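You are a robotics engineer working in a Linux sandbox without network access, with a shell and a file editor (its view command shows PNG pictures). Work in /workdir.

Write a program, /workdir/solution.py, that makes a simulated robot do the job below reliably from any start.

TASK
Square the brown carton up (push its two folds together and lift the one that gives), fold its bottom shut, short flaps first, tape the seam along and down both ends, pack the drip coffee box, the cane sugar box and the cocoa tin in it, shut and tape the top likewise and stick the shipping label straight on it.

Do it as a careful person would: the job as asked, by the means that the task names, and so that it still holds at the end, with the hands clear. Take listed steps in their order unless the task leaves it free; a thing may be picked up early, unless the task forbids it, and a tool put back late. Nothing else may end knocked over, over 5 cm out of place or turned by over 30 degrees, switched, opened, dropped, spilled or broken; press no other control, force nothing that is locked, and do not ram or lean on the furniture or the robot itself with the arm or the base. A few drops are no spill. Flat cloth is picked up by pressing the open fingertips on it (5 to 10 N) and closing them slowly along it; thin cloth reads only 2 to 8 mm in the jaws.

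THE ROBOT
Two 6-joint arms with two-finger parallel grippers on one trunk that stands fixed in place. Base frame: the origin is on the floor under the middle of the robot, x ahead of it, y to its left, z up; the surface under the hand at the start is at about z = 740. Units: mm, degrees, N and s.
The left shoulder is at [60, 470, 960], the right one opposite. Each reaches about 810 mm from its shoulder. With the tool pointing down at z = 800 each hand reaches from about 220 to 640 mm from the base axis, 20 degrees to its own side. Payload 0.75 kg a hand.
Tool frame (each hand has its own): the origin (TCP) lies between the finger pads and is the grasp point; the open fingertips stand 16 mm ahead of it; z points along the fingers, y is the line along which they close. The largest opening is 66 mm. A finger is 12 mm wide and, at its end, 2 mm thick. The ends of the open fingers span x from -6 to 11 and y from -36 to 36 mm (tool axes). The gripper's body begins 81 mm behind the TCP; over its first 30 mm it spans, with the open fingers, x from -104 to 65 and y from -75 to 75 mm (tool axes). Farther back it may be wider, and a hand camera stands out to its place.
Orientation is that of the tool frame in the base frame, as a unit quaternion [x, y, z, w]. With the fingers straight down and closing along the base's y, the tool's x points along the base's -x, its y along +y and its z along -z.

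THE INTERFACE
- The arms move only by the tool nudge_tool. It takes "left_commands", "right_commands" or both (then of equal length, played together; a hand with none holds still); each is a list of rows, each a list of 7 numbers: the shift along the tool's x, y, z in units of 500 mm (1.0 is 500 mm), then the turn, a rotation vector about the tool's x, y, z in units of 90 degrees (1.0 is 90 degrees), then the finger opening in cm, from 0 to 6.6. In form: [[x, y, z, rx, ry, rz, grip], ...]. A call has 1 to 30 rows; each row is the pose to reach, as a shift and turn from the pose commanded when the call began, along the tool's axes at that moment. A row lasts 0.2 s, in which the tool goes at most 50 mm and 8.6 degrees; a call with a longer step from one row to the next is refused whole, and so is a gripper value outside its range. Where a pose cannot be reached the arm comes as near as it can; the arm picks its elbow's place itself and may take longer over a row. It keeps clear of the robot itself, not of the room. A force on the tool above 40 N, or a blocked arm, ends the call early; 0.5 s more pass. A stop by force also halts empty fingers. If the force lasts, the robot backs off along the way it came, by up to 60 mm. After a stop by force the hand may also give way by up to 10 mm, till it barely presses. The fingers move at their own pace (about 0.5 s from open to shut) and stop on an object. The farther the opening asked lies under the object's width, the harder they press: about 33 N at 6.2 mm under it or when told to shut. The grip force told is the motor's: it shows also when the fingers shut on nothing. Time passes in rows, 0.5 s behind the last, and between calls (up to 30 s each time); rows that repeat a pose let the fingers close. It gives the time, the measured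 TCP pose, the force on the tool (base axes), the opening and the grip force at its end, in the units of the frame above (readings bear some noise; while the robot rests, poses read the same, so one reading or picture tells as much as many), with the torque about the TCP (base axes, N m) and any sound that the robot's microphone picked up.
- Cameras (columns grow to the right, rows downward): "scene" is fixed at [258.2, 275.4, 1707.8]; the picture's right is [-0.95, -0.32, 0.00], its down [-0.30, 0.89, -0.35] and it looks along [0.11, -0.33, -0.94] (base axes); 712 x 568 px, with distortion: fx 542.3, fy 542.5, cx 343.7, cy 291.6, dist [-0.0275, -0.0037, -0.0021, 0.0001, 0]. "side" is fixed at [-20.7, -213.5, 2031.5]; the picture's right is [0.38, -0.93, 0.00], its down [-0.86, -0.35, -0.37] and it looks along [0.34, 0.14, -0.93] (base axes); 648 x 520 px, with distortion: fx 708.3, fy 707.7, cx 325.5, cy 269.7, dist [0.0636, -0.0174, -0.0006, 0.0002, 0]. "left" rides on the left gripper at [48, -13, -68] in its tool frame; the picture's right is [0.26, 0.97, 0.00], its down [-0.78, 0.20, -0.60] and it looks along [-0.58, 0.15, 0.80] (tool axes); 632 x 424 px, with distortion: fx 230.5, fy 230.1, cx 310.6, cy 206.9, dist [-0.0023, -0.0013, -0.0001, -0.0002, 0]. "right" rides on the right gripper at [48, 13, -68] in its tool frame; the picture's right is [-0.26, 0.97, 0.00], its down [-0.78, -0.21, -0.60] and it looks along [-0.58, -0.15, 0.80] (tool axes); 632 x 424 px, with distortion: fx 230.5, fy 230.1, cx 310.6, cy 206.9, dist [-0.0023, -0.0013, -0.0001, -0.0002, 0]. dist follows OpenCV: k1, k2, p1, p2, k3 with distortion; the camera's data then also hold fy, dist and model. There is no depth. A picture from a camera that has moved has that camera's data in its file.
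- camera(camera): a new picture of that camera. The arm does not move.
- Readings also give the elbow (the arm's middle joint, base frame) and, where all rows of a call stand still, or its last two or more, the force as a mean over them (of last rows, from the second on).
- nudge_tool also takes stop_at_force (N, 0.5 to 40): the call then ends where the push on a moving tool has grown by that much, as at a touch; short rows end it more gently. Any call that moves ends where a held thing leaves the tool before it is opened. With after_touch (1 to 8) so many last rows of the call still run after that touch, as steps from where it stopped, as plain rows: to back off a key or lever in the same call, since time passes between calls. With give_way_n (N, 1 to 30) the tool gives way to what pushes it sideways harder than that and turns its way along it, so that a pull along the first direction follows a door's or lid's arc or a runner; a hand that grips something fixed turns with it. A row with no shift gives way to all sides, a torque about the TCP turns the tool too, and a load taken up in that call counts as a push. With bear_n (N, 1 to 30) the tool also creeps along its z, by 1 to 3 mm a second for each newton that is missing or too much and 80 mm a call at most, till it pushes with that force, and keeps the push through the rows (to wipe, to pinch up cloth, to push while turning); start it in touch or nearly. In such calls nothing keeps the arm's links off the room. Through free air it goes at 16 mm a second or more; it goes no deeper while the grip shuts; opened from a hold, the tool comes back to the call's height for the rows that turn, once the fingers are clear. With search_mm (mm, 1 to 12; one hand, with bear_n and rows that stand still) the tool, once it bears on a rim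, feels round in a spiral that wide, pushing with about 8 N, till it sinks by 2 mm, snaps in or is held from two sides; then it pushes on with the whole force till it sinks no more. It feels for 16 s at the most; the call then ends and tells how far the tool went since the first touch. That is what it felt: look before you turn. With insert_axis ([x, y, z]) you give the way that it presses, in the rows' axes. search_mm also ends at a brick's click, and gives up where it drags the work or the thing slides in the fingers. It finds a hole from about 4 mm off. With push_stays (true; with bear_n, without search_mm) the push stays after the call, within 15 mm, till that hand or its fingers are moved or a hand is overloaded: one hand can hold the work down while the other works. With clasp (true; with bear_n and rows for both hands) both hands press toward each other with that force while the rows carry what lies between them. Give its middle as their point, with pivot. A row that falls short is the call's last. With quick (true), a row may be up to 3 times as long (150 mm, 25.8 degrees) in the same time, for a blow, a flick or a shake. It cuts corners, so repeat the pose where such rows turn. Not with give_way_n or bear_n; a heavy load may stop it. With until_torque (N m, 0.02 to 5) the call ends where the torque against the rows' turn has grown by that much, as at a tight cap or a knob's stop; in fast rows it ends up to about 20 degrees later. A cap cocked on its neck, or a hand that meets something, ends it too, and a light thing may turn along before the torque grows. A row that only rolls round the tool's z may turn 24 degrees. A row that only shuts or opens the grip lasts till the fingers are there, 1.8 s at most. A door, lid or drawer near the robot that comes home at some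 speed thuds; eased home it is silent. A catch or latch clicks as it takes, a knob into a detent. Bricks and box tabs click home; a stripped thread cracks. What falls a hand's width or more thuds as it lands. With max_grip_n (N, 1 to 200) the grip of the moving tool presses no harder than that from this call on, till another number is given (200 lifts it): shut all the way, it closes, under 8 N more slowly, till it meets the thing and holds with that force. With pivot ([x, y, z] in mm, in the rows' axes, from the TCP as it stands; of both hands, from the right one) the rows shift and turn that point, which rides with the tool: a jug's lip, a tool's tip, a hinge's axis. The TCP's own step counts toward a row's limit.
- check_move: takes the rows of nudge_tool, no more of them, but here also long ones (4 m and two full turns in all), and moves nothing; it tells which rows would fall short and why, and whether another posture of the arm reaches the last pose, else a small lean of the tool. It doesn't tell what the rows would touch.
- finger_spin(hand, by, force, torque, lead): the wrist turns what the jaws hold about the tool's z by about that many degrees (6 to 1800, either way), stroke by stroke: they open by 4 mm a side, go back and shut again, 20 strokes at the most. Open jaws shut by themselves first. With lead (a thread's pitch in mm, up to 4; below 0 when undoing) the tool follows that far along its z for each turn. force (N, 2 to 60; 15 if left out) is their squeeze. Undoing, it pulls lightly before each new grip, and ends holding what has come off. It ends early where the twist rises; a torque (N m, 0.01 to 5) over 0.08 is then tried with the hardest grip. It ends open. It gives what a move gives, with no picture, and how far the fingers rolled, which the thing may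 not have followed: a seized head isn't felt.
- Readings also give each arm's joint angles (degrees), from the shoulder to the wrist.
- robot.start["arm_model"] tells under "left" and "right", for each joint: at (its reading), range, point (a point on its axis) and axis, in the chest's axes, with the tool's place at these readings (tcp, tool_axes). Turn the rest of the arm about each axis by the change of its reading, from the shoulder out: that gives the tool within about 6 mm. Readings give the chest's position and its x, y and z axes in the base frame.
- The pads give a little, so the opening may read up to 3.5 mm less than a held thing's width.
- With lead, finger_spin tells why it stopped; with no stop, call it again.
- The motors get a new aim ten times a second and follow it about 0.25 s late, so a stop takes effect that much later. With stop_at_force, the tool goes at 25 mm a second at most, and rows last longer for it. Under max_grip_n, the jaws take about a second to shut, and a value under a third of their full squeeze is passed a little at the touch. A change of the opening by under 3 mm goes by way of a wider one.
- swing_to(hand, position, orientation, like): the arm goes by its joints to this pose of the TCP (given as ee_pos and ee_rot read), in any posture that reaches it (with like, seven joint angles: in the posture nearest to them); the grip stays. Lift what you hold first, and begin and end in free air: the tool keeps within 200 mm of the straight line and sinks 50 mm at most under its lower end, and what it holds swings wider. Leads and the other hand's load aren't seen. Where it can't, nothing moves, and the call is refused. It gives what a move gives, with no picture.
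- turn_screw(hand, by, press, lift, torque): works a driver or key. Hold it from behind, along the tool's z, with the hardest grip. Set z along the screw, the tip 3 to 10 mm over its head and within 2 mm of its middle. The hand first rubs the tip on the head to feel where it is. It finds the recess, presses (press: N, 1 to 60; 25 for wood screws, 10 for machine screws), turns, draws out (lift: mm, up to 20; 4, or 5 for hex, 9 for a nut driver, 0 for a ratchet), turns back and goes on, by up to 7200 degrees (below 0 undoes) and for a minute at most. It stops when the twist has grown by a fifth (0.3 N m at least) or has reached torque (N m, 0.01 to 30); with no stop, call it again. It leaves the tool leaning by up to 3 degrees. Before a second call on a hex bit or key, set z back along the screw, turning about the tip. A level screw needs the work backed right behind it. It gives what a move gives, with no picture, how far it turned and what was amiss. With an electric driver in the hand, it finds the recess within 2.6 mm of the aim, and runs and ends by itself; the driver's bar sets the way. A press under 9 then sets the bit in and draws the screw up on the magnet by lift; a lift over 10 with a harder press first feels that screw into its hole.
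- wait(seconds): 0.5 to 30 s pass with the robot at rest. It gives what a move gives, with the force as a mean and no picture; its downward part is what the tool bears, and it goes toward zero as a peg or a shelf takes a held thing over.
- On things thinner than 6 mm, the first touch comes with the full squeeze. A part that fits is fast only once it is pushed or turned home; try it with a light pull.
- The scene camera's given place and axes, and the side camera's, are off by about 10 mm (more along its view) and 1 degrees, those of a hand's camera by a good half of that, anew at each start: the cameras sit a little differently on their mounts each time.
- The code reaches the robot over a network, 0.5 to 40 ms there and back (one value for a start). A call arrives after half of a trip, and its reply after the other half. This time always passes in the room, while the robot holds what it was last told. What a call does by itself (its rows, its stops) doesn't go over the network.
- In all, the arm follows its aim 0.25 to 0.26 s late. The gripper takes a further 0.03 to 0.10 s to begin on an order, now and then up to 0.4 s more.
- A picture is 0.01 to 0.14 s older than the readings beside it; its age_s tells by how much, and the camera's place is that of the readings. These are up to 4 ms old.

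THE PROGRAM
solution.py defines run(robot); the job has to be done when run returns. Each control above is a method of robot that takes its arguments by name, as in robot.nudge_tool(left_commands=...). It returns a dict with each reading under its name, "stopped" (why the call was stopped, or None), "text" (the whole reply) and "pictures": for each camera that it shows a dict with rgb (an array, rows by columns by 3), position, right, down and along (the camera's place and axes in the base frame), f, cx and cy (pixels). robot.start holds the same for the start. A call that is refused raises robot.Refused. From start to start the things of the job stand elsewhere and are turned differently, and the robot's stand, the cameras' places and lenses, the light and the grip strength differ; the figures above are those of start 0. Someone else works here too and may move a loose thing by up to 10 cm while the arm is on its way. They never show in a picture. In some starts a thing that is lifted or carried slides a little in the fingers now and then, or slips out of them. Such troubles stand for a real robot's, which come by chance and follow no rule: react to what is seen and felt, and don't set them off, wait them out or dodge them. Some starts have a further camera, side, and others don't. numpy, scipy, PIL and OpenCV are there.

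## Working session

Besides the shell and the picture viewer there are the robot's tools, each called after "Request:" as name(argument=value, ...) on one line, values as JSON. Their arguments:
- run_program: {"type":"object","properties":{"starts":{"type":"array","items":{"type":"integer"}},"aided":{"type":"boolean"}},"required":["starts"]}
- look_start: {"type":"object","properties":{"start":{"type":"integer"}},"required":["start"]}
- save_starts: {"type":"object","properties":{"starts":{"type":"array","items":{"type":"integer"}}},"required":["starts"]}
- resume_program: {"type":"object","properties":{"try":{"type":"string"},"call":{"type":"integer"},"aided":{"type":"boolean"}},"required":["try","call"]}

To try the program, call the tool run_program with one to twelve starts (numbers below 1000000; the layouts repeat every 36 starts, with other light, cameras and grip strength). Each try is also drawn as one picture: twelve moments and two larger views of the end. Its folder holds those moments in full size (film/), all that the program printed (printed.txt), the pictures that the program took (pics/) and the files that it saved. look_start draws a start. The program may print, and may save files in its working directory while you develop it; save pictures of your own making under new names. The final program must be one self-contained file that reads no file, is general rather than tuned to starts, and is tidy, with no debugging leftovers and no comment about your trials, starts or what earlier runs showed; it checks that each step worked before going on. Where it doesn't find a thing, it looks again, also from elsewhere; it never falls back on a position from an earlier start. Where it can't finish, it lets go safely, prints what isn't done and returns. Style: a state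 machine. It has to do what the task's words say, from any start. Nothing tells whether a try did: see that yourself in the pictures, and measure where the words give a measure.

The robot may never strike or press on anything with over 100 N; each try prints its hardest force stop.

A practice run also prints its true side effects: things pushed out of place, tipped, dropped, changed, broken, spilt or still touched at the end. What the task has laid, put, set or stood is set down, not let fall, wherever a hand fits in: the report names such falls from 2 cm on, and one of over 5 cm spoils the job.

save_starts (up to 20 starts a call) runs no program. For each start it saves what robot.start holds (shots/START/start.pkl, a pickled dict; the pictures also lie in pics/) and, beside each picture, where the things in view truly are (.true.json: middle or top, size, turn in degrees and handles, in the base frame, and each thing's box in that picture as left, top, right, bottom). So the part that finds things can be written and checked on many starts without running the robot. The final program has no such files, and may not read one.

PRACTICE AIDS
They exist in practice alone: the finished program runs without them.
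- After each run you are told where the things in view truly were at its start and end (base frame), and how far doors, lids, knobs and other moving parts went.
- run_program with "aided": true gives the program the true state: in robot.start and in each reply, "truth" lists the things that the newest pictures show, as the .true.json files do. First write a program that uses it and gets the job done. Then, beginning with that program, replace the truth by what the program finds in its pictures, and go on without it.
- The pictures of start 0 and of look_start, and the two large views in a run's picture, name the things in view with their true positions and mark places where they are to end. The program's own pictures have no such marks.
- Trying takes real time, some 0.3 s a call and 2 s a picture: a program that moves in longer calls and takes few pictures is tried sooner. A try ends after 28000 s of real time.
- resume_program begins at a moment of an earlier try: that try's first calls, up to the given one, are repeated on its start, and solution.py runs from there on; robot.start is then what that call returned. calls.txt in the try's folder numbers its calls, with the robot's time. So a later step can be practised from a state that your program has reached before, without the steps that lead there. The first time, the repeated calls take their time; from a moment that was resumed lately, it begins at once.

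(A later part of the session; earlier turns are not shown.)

```bash
cd /workdir && cat src/i_job.py
```

```text
# ----------------------------------------------------------------------------------------------- the job

WORK_HEADING = -56
AWAY_FROM_FEEDER = vec(365, -105, WORK_HEADING)
STRAIGHT, SPLAYED, FOLDED, SHUT = (0, 0, 0, 0), (-31, -31, -24, -24), (78, 78, 52, 52), (90, 90, 90, 90)
TRIES, SETBACKS = 4, 4

# Where each good goes along the carton, the hand's pitch for it, its grip off the middle and its slant coming down:
# the two boxes lie on each other in one half, the tin stands in the other half.
PACKING = {COFFEE: (-42, 85, 28, 14), SUGAR: (-42, 85, 28, 14), TIN: (55, 70, 0, -8)}
SWINGS = {COFFEE: (0, 180), SUGAR: (0, 180), TIN: (0, 35, -35, 70, -70)}

# The state to go on with after a setback; the others are simply tried again.
AFTER_SETBACK = {"square": "find_carton", "stand_up": "find_carton", "turn_over": "find_carton", "shut": "check_flaps",
                 "hold": "check_flaps", "tape": "check_tape", "pack": "check_packing",
                 "stick_label": "check_label", "check_label": "stick_label"}


class Scene:
    """Where the things were last seen, and how to find them again."""

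    def __init__(self, hands, eyes):
        self.hands, self.eyes = hands, eyes
        self.carton = vec(420, -150, -90)       # place and heading
        self.on_flaps, self.flaps = True, STRAIGHT
        self.outline, self.offsets = None, []   # the carton's last sighting, and the fixed camera's glances at it
        self.goods = {name: Block(430, 130, 0, *good.size[:2], TABLE + good.size[2]) for name, good in GOODS.items()}
        self.label, self.gun = Frame(520, 190, 0), Frame(620, -540, 10)

    @property
    def middle(self):
        return ON_FLAPS if self.on_flaps else ON_BOTTOM

    @property
    def creases(self):
        """The standing carton's frame at the height of the upper short flaps' creases."""
        return Frame(*self.carton, self.middle + SHORT_CREASE)

    @property
    def top(self):
        return Frame(*self.carton, self.middle + 52.5)

    def see_shape(self, what, guesses, height, arms):
        """Find the carton in one of the shapes guessed, each with its further unknowns; returns those as seen."""
        def seek(pictures):
            return best_of(find(shape, np.r_[self.carton, unknowns], pictures, 280) for shape, unknowns in guesses)

        self.outline = self.eyes.locate(what, seek, vec(*self.carton[:2], height), 410, arms, 0.7)
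        self.carton = self.outline.x[:3].copy()
        return self.outline.x[3:]

    def see_flat(self):
        self.see_shape("flat carton", [(FLAT_CARTON, [])], TABLE, [self.hands.right])
        self.hands.blocks["carton"] = Block(*self.carton, 362, 253, TABLE + 12)
        return Frame(*self.carton)

    def see_tube(self):
        """Find the opened carton; returns the angle between its walls."""
        self.hands.blocks["carton"] = Block(*self.carton, 230, 253, TABLE + 157)
        return self.see_shape("opened carton", [(TUBE, [90])], TABLE + 80, self.hands.arms)[0]

    def see_carton(self, arms=None):
        """Find the standing carton and how its flaps lean."""
        self.block_carton()
        guess = standing_carton(self.on_flaps), [0, *self.flaps, *[0] * 4 * self.on_flaps]
        x = self.see_shape("carton", [guess], self.middle + 15, arms or self.hands.arms)
        self.carton[2] += x[0] / 2
        self.flaps = np.minimum(x[1:5], 90)
        self.block_carton()
        return self.creases

    def block_carton(self):
        outward = FLAP * max(0, -cos_sin(min(self.flaps))[1])
        top = self.middle + LONG_CREASE + FLAP * max(cos_sin(angle)[0] for angle in self.flaps)
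        self.hands.blocks["carton"] = Block(*self.carton, 2 * (OUTER_LENGTH + outward), 2 * (OUTER_WIDTH + outward), top)

    def glance(self):
        """How far the fixed camera shows the carton from its last sighting; None if it does not show it well."""
        (shape, x), picture = self.outline[:2], self.eyes.overview()
        sighting = find(shape, x, [picture], 170)
        if sighting.quality < 0.6:
            return None
        shown, meant = (shape.hulls(place)[0].mean(0) for place in (sighting.x, x))
        return (picture.on_plane(picture.project(shown[None], sighting.nudges[0])[0], shown[2]) - meant)[:2]

    def still_there(self):
        """Just before the hands touch the carton: see that nobody has moved it. The fixed camera has an error of its
        own, so only an offset unlike all earlier ones counts."""
        if (offset := self.glance()) is not None:
            unlike = min((norm(offset - earlier) for earlier in self.offsets), default=0)
            self.offsets.append(offset)
            if unlike > 22:
                raise Setback("the carton has been moved")

    def see_tape(self):
        """Look along the seam from both ends; returns each of the tape's spots' contrast to the card."""
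        shape, x = self.outline[:2]
        contrast = np.full(len(TAPE_SPOTS), -1.0)
        for views in SEAM_VIEWS:
            for arm, view in zip(self.hands.arms, views):
                picture = self.eyes.look(arm, self.creases.at(z=-20), 370, view)
                if picture and (sighting := fit(shape, x, [picture])).quality > 0.6:
                    top = Frame(*sighting.x[:3], self.middle + 52)
                    contrast = np.maximum(contrast, tape_contrast(picture, top, sighting.nudges[0]))
            if contrast.min() > TAPE_CONTRAST:
                break
        return contrast

    def seek_good(self, name, pictures, within=350):
        """Seek a good on either side, with some doubt about the side that it did not lie on last."""
        good, sightings = self.goods[name], []
        length, width, height = *2 * good.half, good.top - TABLE
        for size, doubt in (((length, width, height), 0), ((length, height, width), 0.12)):
            sighting = find(good_shape(name, size), vec(*good.origin[:2], good.heading), pictures, within)
            sightings.append(sighting._replace(quality=sighting.quality - doubt))
        return best_of(sightings)

    def see_good(self, name, sighting=None, enough=0.8):
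        if sighting is None or sighting.quality < enough:
            sighting = self.eyes.locate(name, lambda pictures: self.seek_good(name, pictures),
                                        self.goods[name].at(z=TABLE + 20), 280, [self.hands.left])
        length, width, height = np.ptp(sighting.shape.hulls(NONE)[0], axis=0).round()
        self.goods[name] = self.hands.blocks[name] = Block(*sighting.x, length, width, TABLE + height)

    def in_carton(self, name):
        """Look into the open carton: whether enough of a good's colour shows there."""
        box = self.creases
        for view in (VIEWS[3], VIEWS[0], VIEWS[4]):
            if picture := self.eyes.look(self.hands.left, box.origin, 270, view):
                opening = picture.filled(picture.silhouette([box.place(cuboid((-100, 100), (-70, 70), (0,)))]))
                if (picture.mask(GOODS[name].colour) & opening).sum() > 0.012 * opening.sum():
                    return True
        return False

    def seek_label(self, pictures, expected, height, within, check=None):
        return best_of(find(rigid(colour, LABEL, height, 180), vec(*expected.origin[:2], expected.heading), pictures,
                            within, check) for colour in ("white", "light"))

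    def see_label(self, picture=None):
        def seek(pictures):
            return self.seek_label(pictures, self.label, LABEL_HEIGHT, 260, on_feeder)

        if picture is None or (sighting := seek([picture])).quality < 0.8:
            sighting = self.eyes.locate("label", seek, self.label.at(z=LABEL_HEIGHT), 280, [self.hands.left])
        self.label = Frame(*sighting.x[:2], wrap(sighting.x[2], 180))
        self.hands.blocks["feeder"] = Block(*self.label.at(21)[:2], self.label.heading, 142, 120, LABEL_HEIGHT)

    def label_still_there(self):
        self.still_there()
        sighting = self.seek_label([self.eyes.snap(self.hands.left)], self.label, LABEL_HEIGHT, 130, on_feeder)
        if sighting.quality > 0.6 and norm(sighting.x[:2] - self.label.origin[:2]) > 12:
            raise Setback("the label has been moved")

    def see_gun(self, picture=None):
        def seek(pictures):
            return find(LYING_GUN, vec(*self.gun.at(*GUN_HANDLE[:2])[:2], self.gun.heading), pictures, 600)

        if picture is None or (sighting := seek([picture])).quality < 0.7:
            sighting = self.eyes.locate("tape gun", seek, self.gun.at(-170, 45, GUN_HEIGHT), 300,
                                        [self.hands.right], 0.7)
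        self.gun = Frame(*Frame(*sighting.x).at(*-GUN_HANDLE[:2])[:2], sighting.x[2])
        self.hands.blocks["gun"] = Block(*self.gun.at(-141, 50)[:2], self.gun.heading, 307, 110, TABLE + 58)


class Job:
    """The state machine. Each state is a method that looks, acts, checks, and returns the name of the next state."""

    def __init__(self, robot):
        self.hands = Hands(robot)
        self.eyes = Eyes(self.hands)
        self.scene = Scene(self.hands, self.eyes)
        self.state = "calibrate"
        self.setbacks = Counter()
        self.todo = ["squaring the carton", "shutting the bottom", "taping the bottom",
                     *(f"packing the {name}" for name in GOODS), "shutting the top", "taping the top", "the label"]
        self.flat_place = self.bottom_place = self.pack_place = None
        self.gun_home = self.gun_way = self.strip = self.bare = None

    def run(self):
        while self.state:
            self.advance()
        self.clear_hands()
        if self.todo:
            print("Not done:", ", ".join(self.todo))

    def advance(self):
        try:
            self.state = getattr(self, self.state)()
        except (Setback, self.hands.robot.Refused) as setback:
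            print(f"{self.state}: {setback}")
            self.state = AFTER_SETBACK.get(self.state, self.state) if self.may_repeat(self.state) else None
            self.clear_hands()

    def may_repeat(self, what):
        self.setbacks[what, len(self.todo)] += 1
        return self.setbacks[what, len(self.todo)] < SETBACKS

    def done(self, step):
        if step in self.todo:
            self.todo.remove(step)

    @property
    def side(self):
        return "bottom" if self.scene.on_flaps else "top"

    def clear_hands(self):
        """Back out, put down what is held and go to rest, as far as that can be done."""
        hands = self.hands
        for step in (self.back_out, self.put_gun_back, self.put_good_down,
                     lambda: hands.rest(hands.left), lambda: hands.rest(hands.right)):
            try:
                step()
            except (Setback, hands.robot.Refused) as setback:
                print("clearing the hands:", setback)

    def back_out(self):
        hands = self.hands
        for arm in hands.arms:
            if hands.gap(arm) < 8:
                arm.holding = None
        low = [arm for arm in hands.arms if arm.holding in GOODS or not arm.holding and hands.clearance(arm, arm.q) < 20]
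        if low:
            ways = {arm: arm.goal.pushing(NONE) for arm in low}
            back = {arm: pose.shifted(-25 * pose.R[:, 2]) for arm, pose in ways.items()}
            hands.move(**{arm.name: [ways[arm], back[arm], back[arm].shifted(90 * Z)] for arm in low}, step=12)

    # ---- getting ready

    def calibrate(self):
        for arm in self.hands.arms:
            self.hands.rest(arm)
        self.scene.see_flat()
        self.hands.rest(self.hands.right)
        self.scene.outline = self.eyes.calibrate(self.scene.carton)
        self.scene.carton = self.scene.outline.x.copy()
        self.scene.still_there()
        return "survey"

    def survey(self):
        """Find the other things, and choose places for the work that keep clear of the feeder and the gun."""
        scene = self.scene
        picture = self.eyes.look(self.hands.left, vec(440, 150, TABLE), 430, VIEWS[0])
        for name in GOODS:
            scene.see_good(name, scene.seek_good(name, [picture]))
            self.eyes.bare |= scene.goods[name].beside(self.eyes.cells) < 20
        scene.see_label(picture)
        self.eyes.look(self.hands.left, vec(400, 300, TABLE), 400, VIEWS[3])
        scene.see_gun()
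        self.flat_place = self.free_place(385, -115, 100, (-85, -75, -95), [(0, 430, 310), (-10, 640, 190)])
        self.bottom_place = self.free_place(378, -55, 60, (WORK_HEADING,), [(0, 290, 230)])
        self.pack_place = self.free_place(375, -20, 30, (WORK_HEADING,), [(0, 270, 210)])
        self.pack_place[2] += ramp(self.pack_place[1], (-50, 0), (-20, 6))   # the far end has to stay in the gun's reach
        return "clear_table"

    def free_place(self, x, y, leeway, headings, footprints):
        """A place near x, y where the footprints (shift along, length, width) are free."""
        def merit(place):
            blocks = [Block(*Frame(*place).at(u)[:2], place[2], length, width) for u, length, width in footprints]
            gap = min(block.gap(self.hands.blocks[name]) for block in blocks for name in ("feeder", "gun"))
            return 5 * min(gap, 0) - math.hypot(1.5 * (place[0] - x), place[1] - y) - abs(place[2] - headings[0])

        places = itertools.product(range(x - 30, x + 31, 10), range(y + 20, y - leeway - 1, -10), headings)
        return vec(*max(places, key=merit))

    def spare_room(self, good):
        """How far a good lies from where the carton and the left hand will be, how far the hand that takes it keeps
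        from the splayed flaps, and how far it lies within that arm's easy reach."""
        arm, flat = self.hands.left, Frame(*self.flat_place)
        zones = [Block(*self.flat_place, 420, 300), Block(*flat.at(-250)[:2], flat.heading, 200, 190)]
        for place in (self.bottom_place, self.pack_place):
            zones.append(Block(*Frame(*place).at(-90)[:2], place[2], 400, 190))
        heading = taking_heading(arm, good)
        hand = Block(*(good.origin + (2 * good.half[0] - 70) * toward(heading))[:2], heading, 190, 170)
        flaps = [Block(*self.pack_place, *size) for size in ((300, 150), (210, 220))]
        return min(585 - norm((good.origin - arm.shoulder) * LEVEL), *map(hand.gap, flaps), *map(good.gap, zones))

    def in_the_way(self, name, leeway):
        """Whether a good lacks room, and a bare spot has more."""
        room = self.spare_room(self.scene.goods[name])
        return room < -leeway and room < self.spare_room(self.bare_spot(name)) - 15

    def clear_table(self):
        """Move the goods that are in the way to the left, the nearest first."""
        goods, shoulder = self.scene.goods, self.hands.left.shoulder
        for name in sorted(GOODS, key=lambda name: norm(goods[name].origin - shoulder)):
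            if self.in_the_way(name, 5) and self.may_repeat(name):
                self.park(name)
                return "clear_table"
        return "lay_out"

    def spots(self, name, *ranges):
        """The places in these ranges of x, y and heading, each with the gap that a good there leaves to other things."""
< truncated lines 293-303 >
...off_table > 0.3:
                return -math.inf
            askew = abs(spot.heading - heading_of(spot.origin - self.hands.left.shoulder))
            liking = spot.origin[1] - 0.3 * spot.origin[0] - askew
            return min(room, self.spare_room(spot)) - 300 * off_table + liking / 50

        spots = self.spots(name, range(300, 600, 20), range(190, 420, 15), (-90, -45, 0))
        return max(spots, key=lambda spot: merit(*spot))[0]

    def middle_spot(self, name):
        """A free spot that both hands reach well."""
        spots = self.spots(name, range(330, 480, 20), range(-20, 140, 20), (20, 45))
        return max(spots, key=lambda spot: 5 * min(spot[1], 35) - norm(spot[0].origin - (380, 30, 0)))[0]

    def carry_paths(self, arm, name, ways, target):
        return [carry_path(arm, self.scene.goods[name], target, way) for way in ways]

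    def room_to_carry(self, arm, name, ways, target):
        return self.hands.plan(arm, self.carry_paths(arm, name, ways, target), ("carton", name)).room

    def park(self, name):
        """Carry a good to a bare spot; one that the left hand cannot take, the right hand brings nearer."""
        def room(arm, spot):
            return min(4, self.room_to_carry(arm, name, ways, Frame(*spot.origin[:2], spot.heading, TABLE)))

        hands, scene = self.hands, self.scene
        ways = [Way(pitch, swing, skew, 0, 0, TABLE + 105)
                for skew in (0, 18) for pitch in (85, 70, 55, 42) for swing in SWINGS[name]]
        arm, spot = hands.left, self.bare_spot(name)
        if (tight := room(arm, spot)) < 4 and room(hands.right, middle := self.middle_spot(name)) > tight:
            arm, spot = hands.right, middle
        self.carry(arm, name, ways, lambda: Frame(*spot.origin[:2], spot.heading, TABLE))
        scene.goods[name] = hands.blocks[name] = spot
        hands.rest(hands.right)

    def carry(self, arm, name, ways, target, look_at_target=None):
        """Reach for a good, look at it from close by, take it and set it down on the frame that target() gives."""
        hands, scene = self.hands, self.scene
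        arm.tip = TIP
        for _ in range(TRIES):
            before = scene.goods[name]
            hands.rest(hands.other(arm))
            path = hands.enter(arm, self.carry_paths(arm, name, ways, target()), ("carton", name))
            hands.move_one(arm, path[1], step=25)
            sighting = scene.seek_good(name, [self.eyes.snap(arm)], 130)
            if sighting.quality > 0.5 and norm(sighting.x[:2] - before.origin[:2]) < 15:
                break
            hands.move_one(arm, path[0], step=25)
            hands.rest(hands.right)
            scene.see_good(name, sighting)
        else:
            raise Setback(f"the {name} does not stay where it was seen")
        scene.see_good(name, sighting, 0.5)
        good = scene.goods[name]
        way = min(ways, key=lambda way: arm.goal.steps_to(carry_path(arm, good, target(), way)[1], 20, 6))
        pick_up(hands, arm, name, carry_path(arm, good, target(), way), 2 * good.half[1])
        del hands.blocks[name]
        if look_at_target:
            look_at_target()
        set_down(hands, arm, carry_path(arm, good, target(), way), 2 * good.half[1])

    def put_good_down(self):
        """Set a good that is still in a hand down on a free spot."""
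        hands = self.hands
        for arm, free_spot in zip(hands.arms, (self.bare_spot, self.middle_spot)):
            if (name := arm.holding) in GOODS:
                spot, pitch = free_spot(name), -math.degrees(math.asin(arm.goal.R[2, 2]))
                target = Frame(*spot.origin[:2], spot.heading, TABLE)
                path = carry_path(arm, spot, target, Way(pitch, 0, 0, 0, 0, TABLE + 202))
                hands.move_one(arm, arm.goal.shifted(max(0, path[6].p[2] - arm.goal.p[2]) * Z))
                set_down(hands, arm, path, 2 * spot.half[1])
                self.scene.goods[name] = hands.blocks[name] = spot

    def lay_out(self):
        """Drag the flat carton to where both hands reach its folds."""
        self.hands.rest(self.hands.left)
        for _ in range(TRIES):
            flat = self.scene.see_flat()
            miss = self.scene.carton - self.flat_place
            if norm(miss[:2]) < 18 and abs(miss[2]) < 7:
                return "square"
            drag_flat(self.hands, flat, Frame(*self.flat_place))
        raise Setback("the flat carton does not go to its place")

    # ---- squaring and standing up

    def square(self):
        flat = Frame(*self.scene.carton)
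        crease = spring_open(self.hands, flat, self.scene.still_there)
        self.scene.carton = vec(*flat.at(-63)[:2], flat.heading)
        bend_over(self.hands, crease, flat.heading, 14)
        return "stand_up"

    def stand_up(self):
        """Turn the squared carton onto its top flaps."""
        angle = self.scene.see_tube()
        tube = Frame(*self.scene.carton)
        if angle < 80:
            bend_over(self.hands, tube.at(105, 0, TABLE + 2.5), tube.heading, angle)
            raise Setback("the carton had sprung back")
        self.done("squaring the carton")
        start, end = tube.at(75 * cos_sin(angle)[0])[:2], self.bottom_place
        keys = [(*start, TABLE + 88, tube.heading, 0, 21), (*start, TABLE + 183, tube.heading, 0, 7),
                (*(start + end[:2]) / 2, TABLE + 175, (tube.heading + end[2]) / 2, -45, 0),
                (*end[:2], ON_FLAPS + 50, end[2], -90, 3.5), (*end[:2], ON_FLAPS - 1, end[2], -90, 7)]
        clasp_and_carry(self.hands, [(keys, (45,)), (keys, (-45,))], self.scene.still_there)
        self.scene.carton, self.scene.flaps = end.copy(), STRAIGHT
        return "shut"

    def find_carton(self):
        """See how the carton lies after a setback, and go on from there."""
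        scene, taped = self.scene, "shutting the bottom" not in self.todo
        guesses = [(standing_carton(True), [0, *SHUT, *STRAIGHT])] if taped else [
            (FLAT_CARTON, []), (TUBE, [90]), (TUBE, [50]), (standing_carton(True), [0] * 9)]
        self.hands.blocks["carton"] = Block(*scene.carton, 330, 330, TABLE + (180 if taped else 255))
        scene.see_shape("carton", guesses, TABLE + 80, self.hands.arms)
        if not taped:
            return "lay_out" if scene.outline.shape is FLAT_CARTON else "stand_up" if scene.outline.shape is TUBE else "shut"
        if scene.see_tape()[3:-3].max() > 2 * TAPE_CONTRAST:
            return "turn_over"
        scene.on_flaps, scene.flaps = False, STRAIGHT
        return "splay"

    def at_work_place(self):
        """Look at the standing carton, and carry it back to its place if it has strayed."""
        scene, place = self.scene, self.bottom_place if self.scene.on_flaps else self.pack_place
        for _ in range(2):
            box = scene.see_carton()
            if norm(scene.carton[:2] - place[:2]) < 40 and abs(scene.carton[2] - place[2]) < 15:
                break
            keys = [(*pose[:2], scene.middle + z, pose[2], 0, 25)
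                    for pose, z in ((scene.carton, 0), (scene.carton, 15), (place, 15), (place, -1))]
            clasp_and_carry(self.hands, [(keys, (0, 180))], scene.still_there)
            scene.carton = place.copy()
        else:
            box = scene.see_carton()
        return box

    # ---- shutting and taping

    def shut(self):
        box = self.at_work_place()
        fold_flaps(self.hands, box, self.scene.flaps, 114 if self.scene.on_flaps else 104, self.scene.still_there)
        self.scene.flaps = FOLDED
        return "check_flaps"

    def check_flaps(self):
        """The long flaps have to lie over the short ones; if not, they are opened and folded again."""
        self.at_work_place()
        long_flaps = self.scene.flaps[2:]
        if min(long_flaps) > 25:
            self.bare = np.ones(len(TAPE_SPOTS), bool)
            return "hold"
        if not self.may_repeat("folding"):
            return None
        return "splay" if max(long_flaps) > 8 else "shut"

    def hold(self):
        hands, scene = self.hands, self.scene
        hold_shut(hands, scene.creases)
        scene.flaps = SHUT
        scene.see_carton([hands.right])
        if hands.tip(hands.left)[2] > scene.creases.origin[2] + 19:
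            raise Setback("the flaps do not go down")
        self.done(f"shutting the {self.side}")
        return "tape"

    def take_gun(self):
        """Returns the grip on it."""
        hands, scene, arm = self.hands, self.scene, self.hands.right

        def approach():
            lifts = [gun_lift(scene.gun, twist, x) for twist in (0, 7, 14, 21, 28) for x in (520, 545)]
            return hands.enter(arm, [[lift[0].shifted(130 * Z).opened(OPEN), lift[0].shifted(30 * Z).opened(46), *lift]
                                     for lift in lifts], ("gun",))

        arm.tip = TIP
        for _ in range(TRIES):
            approach()
            before = scene.gun.origin
            scene.see_gun(self.eyes.snap(arm))
            if norm(scene.gun.origin - before) < 20:
                break
        _, above, *lift = approach()
        hands.move(right=above)
        hands.move(right=lift[0].shifted(-11 * Z).opened(above.grip), step=6)
        if hands.tip(arm)[2] > TABLE + 15:
            raise Setback("a finger has landed on the gun")
        lift = [pose.shifted((hands.tip(arm)[2] - TABLE) * Z) for pose in lift]
        hands.move(right=lift[0].opened(above.grip), rows=3)
        hands.grip(arm, 0, 5)
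        if not 16 < hands.gap(arm) < 30:
            hands.grip(arm, OPEN)
            raise Setback("the gun's handle is not in the fingers")
        arm.holding, self.gun_home, self.gun_way = "gun", self.gun_home or lift[0], lift[1:2]
        hands.move(right=lift[1], step=15)
        grip = shifted_grip(GUN_GRIP, measure_grip(self.eyes, GUN_GRIP, vec(8, 4, 1, 2)))
        self.gun_way = lift[1:]
        hands.move(right=lift[2:-2])
        bear_gun(arm, GUN_GRIP)
        hands.move(right=lift[-2:], step=15)
        return grip

    def put_gun_back(self):
        hands, arm = self.hands, self.hands.right
        if arm.holding == "gun":
            way = self.gun_way[::-1]
            if self.strip:
                self.strip.leave()
            hands.move(right=way[0], step=30)
            hands.move(right=way[:2], step=15)
            arm.load, arm.tip = None, TIP
            hands.move(right=[*way[2:], self.gun_home], step=15)
            arm.holding = None
            hands.grip(arm, 46)
            hands.move(right=arm.goal.shifted(130 * Z), step=30)
        arm.load = self.strip = None

    def tape(self):
        hands = self.hands
        self.strip = TapeRun(self.eyes, self.scene.creases, self.take_gun(), self.bare)
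        self.strip.up_the_end()
        self.strip.along_the_seam()
        self.strip.down_the_end()
        self.put_gun_back()
        hands.move(left=hands.left.goal.pushing(NONE).shifted(70 * Z))
        return "check_tape"

    def check_tape(self):
        """Tape again while there are gaps."""
        self.at_work_place()
        if min(self.scene.flaps[2:]) < 75:
            return "check_flaps" if self.may_repeat("taping") else None
        contrast = self.scene.see_tape()
        self.bare = (contrast >= 0) & (contrast < TAPE_CONTRAST)
        if not self.bare.any():
            self.done(f"taping the {self.side}")
        elif self.may_repeat("taping"):
            return "hold"
        elif self.bare.sum() > 3:
            return None
        return "turn_over" if self.scene.on_flaps else "stick_label"

    # ---- packing

    def turn_over(self):
        scene = self.scene
        (*start, heading), end = scene.carton, self.pack_place
        near_feeder = Block(*end[:2], -65, 230, 320).gap(self.hands.blocks["feeder"]) < 0
        high, rolls = ON_FLAPS + (110 if near_feeder else 55), (0, 20, -20, 45, -45, 135, -135, 160, -160, 180)
        clasp_and_carry(self.hands, [
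            ([(*start, ON_FLAPS, heading, 0, pitch), (*(start + end[:2]) / 2, high, -65, 0, 10),
              (*end[:2], high, -65, way, 10), (*end[:2], ON_BOTTOM + 1, end[2], way, 25)], rolls)
            for way in (180, -180) for pitch in (15, 28)], scene.still_there)
        scene.carton, scene.on_flaps, scene.flaps = end.copy(), False, STRAIGHT
        return "splay"

    @property
    def unpacked(self):
        return [name for name in GOODS if f"packing the {name}" in self.todo]

    def splay(self):
        box = self.at_work_place()
        splay_flaps(self.hands, box, self.scene.flaps, self.scene.still_there)
        self.scene.flaps = SPLAYED
        return "pack" if self.unpacked and not self.scene.on_flaps else "shut"

    def pack(self):
        hands, scene, name = self.hands, self.scene, self.unpacked[0]
        u, pitch, off_centre, slant = PACKING[name]
        floor = 7 + (scene.goods[COFFEE].top if name == SUGAR else TABLE)
        ways = [Way(pitch, swing, 0, off_centre, slant, TABLE + 202) for swing in SWINGS[name]]

        def target():
            return Frame(*scene.creases.at(u)[:2], scene.carton[2], floor)

        def look_at_target():
            scene.see_carton([hands.right])
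            hands.rest(hands.right)

        awkward = self.in_the_way(name, 15) or self.room_to_carry(hands.left, name, ways, target()) < -5
        if awkward and self.may_repeat("parking"):
            self.park(name)
            return "pack"
        self.carry(hands.left, name, ways, target, look_at_target)
        return "check_packing"

    def check_packing(self):
        name = self.unpacked[0]
        if self.scene.in_carton(name):
            self.hands.blocks.pop(name, None)
            self.done(f"packing the {name}")
        else:
            self.scene.see_good(name)
            if not self.may_repeat("packing"):
                return None
        return "pack" if self.unpacked else "shut"

    # ---- the label

    def stick_label(self):
        def see_top():
            scene.see_carton([hands.right])
            return scene.top

        hands, scene = self.hands, self.scene
        scene.see_label()
        if hands.plan(hands.left, label_paths(scene.label, scene.top), ("feeder",)).room < -2:
            self.pack_place = AWAY_FROM_FEEDER
            self.at_work_place()
        lay_label(hands, label_paths(scene.label, scene.top), scene.label_still_there, see_top)
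        return "check_label"

    def check_label(self):
        scene = self.scene
        box = self.at_work_place()
        meant = Frame(*box.at(0, LABEL_SIDE)[:2], box.heading)
        x = self.eyes.locate("label on the carton", lambda pictures: scene.seek_label(pictures, meant, ON_BOTTOM + 53, 70),
                             meant.at(z=ON_BOTTOM + 53), 260, [self.hands.left], 0.7).x
        if abs(x[2] - box.heading) < 8:
            self.done("the label")
        return None


def run(robot):
    Job(robot).run()
```

```bash
cd /workdir && sed -n 288,308p src/i_job.py; cat src/a_math.py src/b_arm.py
```

```text
                return "clear_table"
        return "lay_out"

    def spots(self, name, *ranges):
        """The places in these ranges of x, y and heading, each with the gap that a good there leaves to other things."""
        good = self.scene.goods[name]
        others = [block for other, block in self.hands.blocks.items() if other != name]
        for place in itertools.product(*ranges):
            spot = Block(*place, *2 * good.half, good.top)
            yield spot, min(map(spot.gap, others))

    def bare_spot(self, name):
        def merit(spot, gap):
            room = min(8, spot.samples()[:, 0].min() - 270, 2 * (gap - 28))
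            off_table = 1 - self.eyes.bare[spot.beside(self.eyes.cells) < 8].mean()
            if room < -60 or off_table > 0.3:
                return -math.inf
            askew = abs(spot.heading - heading_of(spot.origin - self.hands.left.shoulder))
            liking = spot.origin[1] - 0.3 * spot.origin[0] - askew
            return min(room, self.spare_room(spot)) - 300 * off_table + liking / 50

"""Set up a carton, tape its bottom, pack it, tape its top and label it.

The program has four layers: geometry, the arms (Arm, Hands), vision (Picture, fit, Eyes) and the job
itself, a state machine (Job). Units are mm, degrees, N and s; places are in the base frame.
"""
import itertools
import math
import re
from collections import Counter, namedtuple

import cv2
import numpy as np
from scipy.spatial.transform import Rotation

X, Y, Z = np.eye(3)
NONE = np.zeros(3)
LEVEL = X + Y
TABLE = 740.0


class Setback(Exception):
    """A step did not go as it should."""


# ---------------------------------------------------------------------------------------------- geometry

def vec(*values):
    return np.array(values, float)


def norm(v):
    return float(np.linalg.norm(v))


def unit(v):
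    return v / norm(v)


def wrap(angle, period=360):
    return (angle + period / 2) % period - period / 2


def cos_sin(angle):
    return math.cos(math.radians(angle)), math.sin(math.radians(angle))


def toward(heading):
    return vec(*cos_sin(heading), 0)


def heading_of(v):
    return math.degrees(math.atan2(v[1], v[0]))


def turn(vector):
    """The rotation matrix of a rotation vector."""
    return cv2.Rodrigues(np.radians(vector))[0]


def turn_of(R):
    """The rotation vector of a rotation matrix."""
    if np.trace(R) < -0.9:
        return Rotation.from_matrix(R).as_rotvec(degrees=True)
    sine = vec(R[2, 1] - R[1, 2], R[0, 2] - R[2, 0], R[1, 0] - R[0, 1]) / 2
    return sine * math.degrees(math.atan2(norm(sine), (np.trace(R) - 1) / 2)) / max(norm(sine), 1e-12)


def slerp(A, B, t):
    return A @ turn(turn_of(A.T @ B) * t)


def ramp(x, *knots):
    """The value at x of the broken line through the knots (x, value)."""
    return float(np.interp(x, *zip(*knots)))


def between(keys, parts):
    """The keys after the first, with evenly spaced ones put in; parts(change) tells how many."""
    out = []
    for a, b in itertools.pairwise(np.array(keys, float)):
        n = max(1, math.ceil(parts(b - a)))
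        out += [a + (b - a) * k / n for k in range(1, n + 1)]
    return out


class Frame:
    """A place and a heading; u runs along the heading, v to its left."""

    def __init__(self, x, y, heading, z=0.0):
        self.origin, self.heading = vec(x, y, z), heading
        self.u, self.v = toward(heading), toward(heading + 90)

    def at(self, u=0.0, v=0.0, z=0.0):
        return self.origin + u * self.u + v * self.v + z * Z

    def place(self, points):
        return self.origin + points @ np.array([self.u, self.v, Z])


class Block(Frame):
    """An upright box on the table: something to keep clear of."""

    def __init__(self, x, y, heading, length, width, top=TABLE):
        super().__init__(x, y, heading)
        self.half, self.top = vec(length, width) / 2, top

    def beside(self, points):
        """The signed distance of points from the footprint."""
        d = abs((points - self.origin) @ np.column_stack([self.u, self.v])) - self.half
        return np.linalg.norm(np.maximum(d, 0), axis=-1) + np.minimum(d.max(-1), 0)

    def clearance(self, points):
        return np.maximum(self.beside(points), points[..., 2] - self.top).min()

    def samples(self):
        steps = np.linspace(-1, 1, 5)
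        return self.place(np.array([(i * self.half[0], j * self.half[1], 0) for i in steps for j in steps]))

    def gap(self, other):
        return min(self.beside(other.samples()).min(), other.beside(self.samples()).min())


# -------------------------------------------------------------------------------------------------- arms

OPEN = 66.0
TIP, LOWER_EDGE, UPPER_EDGE = vec(4, 0, 16), vec(9, 0, 16), vec(-1, 0, 16)   # of the fingertips, in tool axes
UPPER_ARM, ELBOW_OFFSET, FOREARM, HAND_LENGTH = math.hypot(300, 60), math.degrees(math.atan2(60, 300)), 300.0, 199.8
TOOL_AHEAD = np.column_stack([-Z, Y, X])
LOWEST, HIGHEST = vec(-175, -104, 2, -175, -105, -175), vec(175, 70, 178, 175, 126, 175)
REST, HIGH = vec(5, -25, 100, 0, 50, 0), vec(25, -12, 88)
TRUNK = Block(-105, 0, 0, 600, 2000, 845)

# The soft joints: sag for each mm of lever of elbow, wrist, hand and camera; the share of it that the motors
# do not read; friction at no load and for each degree of sag; give for each N mm.
SAG = np.array([[0, 0, 0, 0], [.19, .64, .16, .43], [0, .57, .05, .38],
                [0, 0, .92, 0], [0, 0, .55, -.16], [0, 0, 0, 0]]) / 300
UNREAD_SAG = vec(0, .1, .25, 0, .15, 0)
FRICTION, LOAD_FRICTION = vec(.34, .13, .36, .22, .18, .42), vec(0, .51, .36, 0, 0, 0)
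GIVE = vec(.76, .32, .29, .92, .51, 2.0) / 1000

# Outermost points of the hand in tool axes: rail, cameras, wrist.
HAND_BODY = np.array([(0, 75, -90), (0, -75, -90), (0, 40, -81), (0, -40, -81), (-104, 0, -100), (-55, 0, -90),
                      (65, 20, -80), (65, -20, -80), (0, 0, -200)], float)
FINGER_BACK = vec(5, 2, 16) + np.outer(range(0, 76, 15), (.25, .42, -1))


class Pose(namedtuple("Pose", "p R grip push")):
    """Where the TCP is to be, the finger opening, and the force that the hand is to exert there."""

    def shifted(self, shift):
        return self._replace(p=self.p + shift)

    def opened(self, grip):
        return self._replace(grip=grip)

    def pushing(self, push):
        return self._replace(push=push)

    def blend(self, other, t):
        return Pose(self.p + (other.p - self.p) * t, slerp(self.R, other.R, t), other.grip,
                    self.push + (other.push - self.push) * t)

    def steps_to(self, other, mm, degrees):
        return max(norm(other.p - self.p) / mm, norm(turn_of(self.R.T @ other.R)) / degrees,
                   norm(other.push - self.push) / 4)

    def row_to(self, other):
        """The row of nudge_tool that leads to another pose."""
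        row = [*(self.R.T @ (other.p - self.p) / 500), *(turn_of(self.R.T @ other.R) / 90), other.grip / 10]
        return [float(value) for value in row]

    def outline(self):
        """Points of the hand's body, then points along the fingers' backs."""
        back = FINGER_BACK + self.grip / 2 * Y
        return self.p + np.vstack([HAND_BODY, back, back * (1, -1, 1)]) @ self.R.T


def pitched(heading, pitch, roll=0.0):
    """The tool's axes when it points along a heading and down by pitch; at roll 0 the fingers close level."""
    return turn(heading * Z) @ turn(pitch * Y) @ turn(roll * X) @ TOOL_AHEAD


ArmState = namedtuple("ArmState", "q sense goal order")


class Arm:
    """One arm's kinematics and softness, and the state that it was last sent to."""

    def __init__(self, name, sign):
        self.name, self.sign = name, sign
        self.shoulder = vec(60, -470 * sign, 960)
        self.zero = np.zeros(6)      # true joint angles less the read ones
        self.mount = np.zeros(6)     # shift and turn of the camera on its mount
        self.sense = np.zeros(6)     # which way each joint last moved
        self.tip = TIP               # the point in tool axes at which the hand pushes
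        self.load = None             # place in tool axes and weight of a held thing
        self.holding = None          # the name of a held thing
        self.q = self.goal = self.order = None

    @property
    def state(self):
        return ArmState(self.q, self.sense, self.goal, self.order)

    @state.setter
    def state(self, state):
        self.q, self.sense, self.goal, self.order = state

    def pose(self, point, pitch, heading=None, roll=0.0, grip=OPEN, push=NONE, tip=TIP):
        """The pose that puts tip at point; without a heading the tool lies in the arm's own plane."""
        p = point
        for _ in range(3 if heading is None else 1):
            R = pitched(heading_of(p - self.shoulder) if heading is None else heading, pitch, roll)
            p = point - R @ tip
        return Pose(p, R, grip, push)

    def chain(self, q):
        """The TCP, the tool's axes, and each joint's axis and a point on it."""
        s = self.sign
        A = turn(s * q[0] * Z)
        across = A[:, 1]
        elbow = self.shoulder + A @ turn(q[1] * Y) @ vec(60, 0, 300)
        A = A @ turn((q[1] + q[2] - 90) * Y)
        forearm = A[:, 0]
        wrist = elbow + FOREARM * forearm
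        A = A @ turn(s * q[3] * X)
        bend = A[:, 1]
        A = A @ turn(q[4] * Y) @ turn(s * q[5] * X)
        axes = np.array([s * Z, across, across, s * forearm, bend, s * A[:, 0]])
        points = np.array([self.shoulder, self.shoulder, elbow, wrist, wrist, wrist])
        return wrist + HAND_LENGTH * A[:, 0], A @ TOOL_AHEAD, axes, points

    def pose_at(self, q, grip=OPEN):
        return Pose(*self.chain(q)[:2], grip, NONE)

    def spare_reach(self, pose):
        return UPPER_ARM + FOREARM - norm(pose.p - HAND_LENGTH * pose.R[:, 2] - self.shoulder)

    def postures(self, pose):
        """The joint angles that give a pose: the wrist bent one way and the other."""
        w = pose.p - HAND_LENGTH * pose.R[:, 2] - self.shoulder
        d = norm(w)
        if not 60 < d < UPPER_ARM + FOREARM - 1:
            return []
        pan = heading_of(w)
        lift = (90 - ELBOW_OFFSET - math.degrees(math.asin(w[2] / d))
                - math.degrees(math.acos((UPPER_ARM ** 2 + d * d - FOREARM ** 2) / (2 * UPPER_ARM * d))))
        elbow = 180 + ELBOW_OFFSET - math.degrees(
            math.acos((UPPER_ARM ** 2 + FOREARM ** 2 - d * d) / (2 * UPPER_ARM * FOREARM)))
        M = (turn(pan * Z) @ turn((lift + elbow - 90) * Y)).T @ pose.R @ TOOL_AHEAD.T
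        twist, bend, roll = np.degrees([math.atan2(M[1, 0], -M[2, 0]), math.acos(min(1, max(-1, M[0, 0]))),
                                        math.atan2(M[0, 1], M[0, 2])])
        s = self.sign
        return [vec(s * pan, lift, elbow, s * twist, bend, s * roll),
                vec(s * pan, lift, elbow, s * wrap(twist + 180), -bend, s * wrap(roll + 180))]

    def posture_near(self, pose, q):
        options = [q + wrap(option - q) for option in self.postures(pose)]
        if not options:
            raise Setback(f"a place is out of the {self.name} arm's reach")
        new = min(options, key=lambda option: abs(option - q).sum())
        twist = new[3] - q[3]
        if abs(new[4] * cos_sin(twist)[1]) < 0.3 and abs(new[4]) < 4:   # a straight wrist need not twist
            new[3:] = q[3], new[4] * cos_sin(twist)[0], q[5] + wrap(new[5] + twist - q[5])
        return new

    def sag(self, q):
        p, R, axes, points = self.chain(q)
        masses = np.array([points[2], points[3], p, p + 100 * R[:, 0]])
        levers = np.einsum("jk,jmk->jm", axes, np.cross(masses[None] - points[:, None], -Z))
        levers[:, 3] -= levers[:, 2]
        return (levers * SAG).sum(1)

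    def true_angles(self, read):
        return read + self.zero + UNREAD_SAG * self.sag(read)

    def aim(self, q, push=NONE):
        """The joint angles to ask for so that the arm comes to rest at q and exerts the push."""
        p, R, axes, points = self.chain(q)
        moments = np.cross(p + R @ self.tip - points, push)
        if self.load is not None:
            moments += np.cross(p + R @ self.load[0] - points, self.load[1] * Z)
        sag = self.sag(q)
        friction = (FRICTION + LOAD_FRICTION * abs(sag)) * self.sense
        return q - self.zero - (1 + UNREAD_SAG) * sag + friction + GIVE * (axes * moments).sum(1)

    def advance(self, pose):
        """Take a pose as the next goal; returns the pose to order for it."""
        q = self.posture_near(pose, self.q)
        self.sense = np.clip(self.sense + (q - self.q) / 0.08, -1, 1)
        self.q, self.goal = q, pose
        return self.pose_at(self.aim(q, pose.push), pose.grip)

    def room(self, path, q, blocks):
        """How far (in degrees, or 2 mm) a path begun in posture q keeps from all limits and from the blocks."""
        poses = path[:1]
        for a, b in itertools.pairwise(path):
            n = math.ceil(a.steps_to(b.pushing(a.push), 40, 8))
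            poses += [a.blend(b, k / n) for k in range(1, n + 1)]
        reach = min(map(self.spare_reach, poses))
        if reach < 2:
            return reach - 100
        points = np.array([pose.outline() for pose in poses])
        over_table = points[:, :len(HAND_BODY), 2].min() - TABLE - 2
        room = min(reach, over_table, *(block.clearance(points) for block in [TRUNK, *blocks])) / 2
        for pose in poses:
            new = self.posture_near(pose, q)
            to_limit = min((new - self.zero - LOWEST).min(), (HIGHEST - new + self.zero).min()) - 3
            room, q = min(room, to_limit - 10 * (to_limit < -2), 45 - abs(new - q).max()), new
        return room


Plan = namedtuple("Plan", "merit room path q")


class Hands:
    """Moves both arms, making up for their softness, and keeps the latest readings."""

    def __init__(self, robot):
        self.robot, self.reading = robot, dict(robot.start)
        self.arms = self.left, self.right = Arm("left", -1), Arm("right", 1)
        self.blocks = {}
        self.sounds = []
        for arm in self.arms:
            self.resync(arm)
            arm.goal = arm.pose_at(arm.q)

    def note(self, reply):
        self.reading.update(reply)
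        self.sounds += [word.strip() for line in re.findall("heard: (.*)", reply["text"]) for word in line.split(",")]
        return reply

    def other(self, arm):
        return self.right if arm is self.left else self.left

    def angles(self, arm):
        return np.delete(vec(*self.reading[arm.name + "_joint angles"]), 2)

    def gap(self, arm):
        return self.reading[arm.name + "_finger_gap"]

    def corrected(self, arm, p, R):
        """A pose on the hand as the motors read it, put where the calibrated arm has it."""
        angles = self.angles(arm)
        read, true = arm.pose_at(angles), arm.pose_at(arm.true_angles(angles))
        change = true.R @ read.R.T
        return true.p + change @ (p - read.p), change @ R

    def where(self, arm):
        R = Rotation.from_quat(self.reading[arm.name + "_ee_rot"]).as_matrix()
        return Pose(*self.corrected(arm, vec(*self.reading[arm.name + "_ee_pos"]), R), self.gap(arm), NONE)

    def tip(self, arm):
        pose = self.where(arm)
        return pose.p + pose.R @ arm.tip

    def lag(self, arm):
        """How far the hand's tip is from its goal."""
        return self.tip(arm) - arm.goal.p - arm.goal.R @ arm.tip

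    def resync(self, arm):
        """After a stop the robot holds the arm where it is."""
        arm.q, arm.sense = arm.true_angles(self.angles(arm)), np.zeros(6)
        arm.order = arm.pose_at(arm.aim(arm.q))

    def wait(self, seconds):
        self.note(self.robot.wait(seconds=seconds))

    def move(self, left=None, right=None, step=20, rows=1):
        """Go in straight lines through a pose or a list of poses for each hand, both hands keeping pace."""
        paths = {arm: [path] if isinstance(path, Pose) else path
                 for arm, path in zip(self.arms, (left, right)) if path is not None}
        goals = {arm: [arm.goal] for arm in paths}
        for k in range(max(map(len, paths.values()))):
            legs = {arm: (goals[arm][-1], path[min(k, len(path) - 1)]) for arm, path in paths.items()}
            n = max(rows, *(math.ceil(a.steps_to(b, step, 6) - 1e-6) for a, b in legs.values()))
            for arm, (a, b) in legs.items():
                goals[arm] += [a.blend(b, j / n) for j in range(1, n + 1)]
        todo = [dict(zip(goals, poses)) for poses in zip(*goals.values())][1:]
        while todo:
            todo = self.play(todo)

    @staticmethod
    def rows_for(todo):
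        """The rows of one call: for each, the number of its goal and the arms' states."""
        rows = []
        for index, goals in enumerate(todo):
            if len(rows) > 24:
                break
            legs = {arm: (arm.order, arm.advance(goal)) for arm, goal in goals.items()}
            n = max(1, *(math.ceil(a.steps_to(b, 49, 8.5)) for a, b in legs.values()))
            for j in range(1, n + 1):
                for arm, (a, b) in legs.items():
                    arm.order = a.blend(b, j / n)
                rows.append((index, {arm: arm.state for arm in legs}))
        if len(rows) > 30:
            raise Setback("an arm would have to jump")
        return rows

    def play(self, todo):
        """Send as many goals as fit in one call; returns those that are still to do."""
        start = {arm: arm.state for arm in todo[0]}
        try:
            rows = self.rows_for(todo)
        finally:
            for arm, state in start.items():
                arm.state = state
        reply = self.note(self.robot.nudge_tool(**{
            arm.name + "_commands": [arm.order.row_to(states[arm].order) for _, states in rows] for arm in start}))
        short = {name: [int(row) for row in re.findall(r"\d+", numbers)]
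                 for name, numbers in re.findall(r"(\w+) hand out of reach[^:]*:([^(]*)", reply["text"])}
        stop_row = re.search(r"row (\d+)", reply["stopped"] or "")
        last = len(rows)
        if stop_row:
            last = int(stop_row[1])
        elif short and len(start) == 2:
            last = min(min(numbers, default=last) for numbers in short.values())
        index, states = rows[last - 1]
        for arm, state in states.items():
            arm.state = state
            if last in short.get(arm.name, ()) and not arm.goal.push.any():
                self.resync(arm)
        return self.after_stop(reply["stopped"], todo[index:]) if reply["stopped"] else todo[index + 1:]

    def after_stop(self, why, rest):
        """Go on if the fingers have merely come off a flap; anything else ends the step."""
        arm = self.left if "left hand" in why else self.right
        if "left the tool" not in why or arm.holding:
            self.halt(why)
        idle = {arm: arm.goal for arm in self.arms}
        for arm in self.arms:
            self.resync(arm)
        return [{**idle, **goals} for goals in rest[:1] + rest]

    def halt(self, why):
        for arm in self.arms:
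            grip = arm.goal.grip
            self.resync(arm)
            arm.goal = arm.pose_at(arm.q, grip)
        raise Setback(why)

    def move_one(self, arm, path, **pace):
        self.move(**{arm.name: path}, **pace)

    def grip(self, arm, opening, rows=4):
        self.move_one(arm, arm.goal.opened(opening), rows=rows)

    def swing(self, arm, q, splits=2):
        """Go by the joints, in shorter legs if the robot refuses the whole."""
        arm.sense = np.sign(q - arm.q)
        angles = arm.aim(q)
        order = arm.pose_at(angles)
        try:
            reply = self.note(self.robot.swing_to(
                hand=arm.name, position=order.p.tolist(), orientation=Rotation.from_matrix(order.R).as_quat().tolist(),
                like=np.insert(angles, 2, 0).tolist()))
        except self.robot.Refused as refusal:
            if not splits:
                raise Setback(str(refusal)) from refusal
            self.swing(arm, (arm.q + q) / 2, splits - 1)
            return self.swing(arm, q, splits - 1)
        arm.q, arm.goal, arm.order = q, arm.pose_at(q, arm.goal.grip), order
        if reply["stopped"]:
            self.halt(reply["stopped"])

    def clearance(self, arm, q):
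        """How far the hand in a posture is from the table, the things on it and the other hand."""
        points = arm.pose_at(q, arm.goal.grip).outline()
        other = self.other(arm).goal.outline()
        return min(points[:, 2].min() - TABLE - 60, np.linalg.norm(points[:, None] - other, axis=2).min() - 50,
                   *(block.clearance(points) for block in [TRUNK, *self.blocks.values()]))

    def travel(self, arm, q):
        """Swing to a posture: directly if that way is clear, else over the top."""
        def spare(route):
            legs = between([arm.q, *route], lambda change: abs(change).max() / 4)
            return min(min(self.clearance(arm, w) for w in legs) - needed, 0)

        def lifted(w, pan):
            return np.r_[pan, HIGH[1:], w[3:]]

        needed = min(25, self.clearance(arm, arm.q) - 3, self.clearance(arm, q) - 3)
        middle = (arm.q + q) / 2
        routes = [[q]] if abs(q - arm.q).max() < 70 else []
        routes += [[lifted(middle, HIGH[0]), q], [lifted(arm.q, HIGH[0]), lifted(q, HIGH[0]), q],
                   [lifted(arm.q, arm.q[0]), lifted(q, q[0]), q]]
        for w in next((route for route in routes if spare(route) == 0), None) or max(routes, key=spare):
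            self.swing(arm, w)

    def rest(self, arm):
        if abs(arm.q - REST).max() > 1:
            self.travel(arm, REST)

    def plan(self, arm, paths, touching=("carton",)):
        """Of the paths offered, and the postures to begin them in, the one with the most room; early ones first."""
        blocks = [block for name, block in self.blocks.items() if name not in touching]
        best = Plan(-math.inf, -math.inf, None, None)
        for rank, path in enumerate(paths):
            if best.merit > 14 - rank / 4:
                break
            for q in arm.postures(path[0]):
                room = min(arm.room(path, q, blocks), 14)
                if (merit := room - rank / 4 - abs(q - arm.q).max() / 200) > best.merit:
                    best = Plan(merit, room, path, q)
        return best

    def enter(self, arm, paths, touching=("carton",)):
        """Choose a path and bring the hand to its beginning."""
        plan = self.plan(arm, paths, touching)
        if plan.room < -10:
            raise Setback(f"the {arm.name} arm has no room for this")
        self.travel(arm, plan.q)
        return plan.path
```

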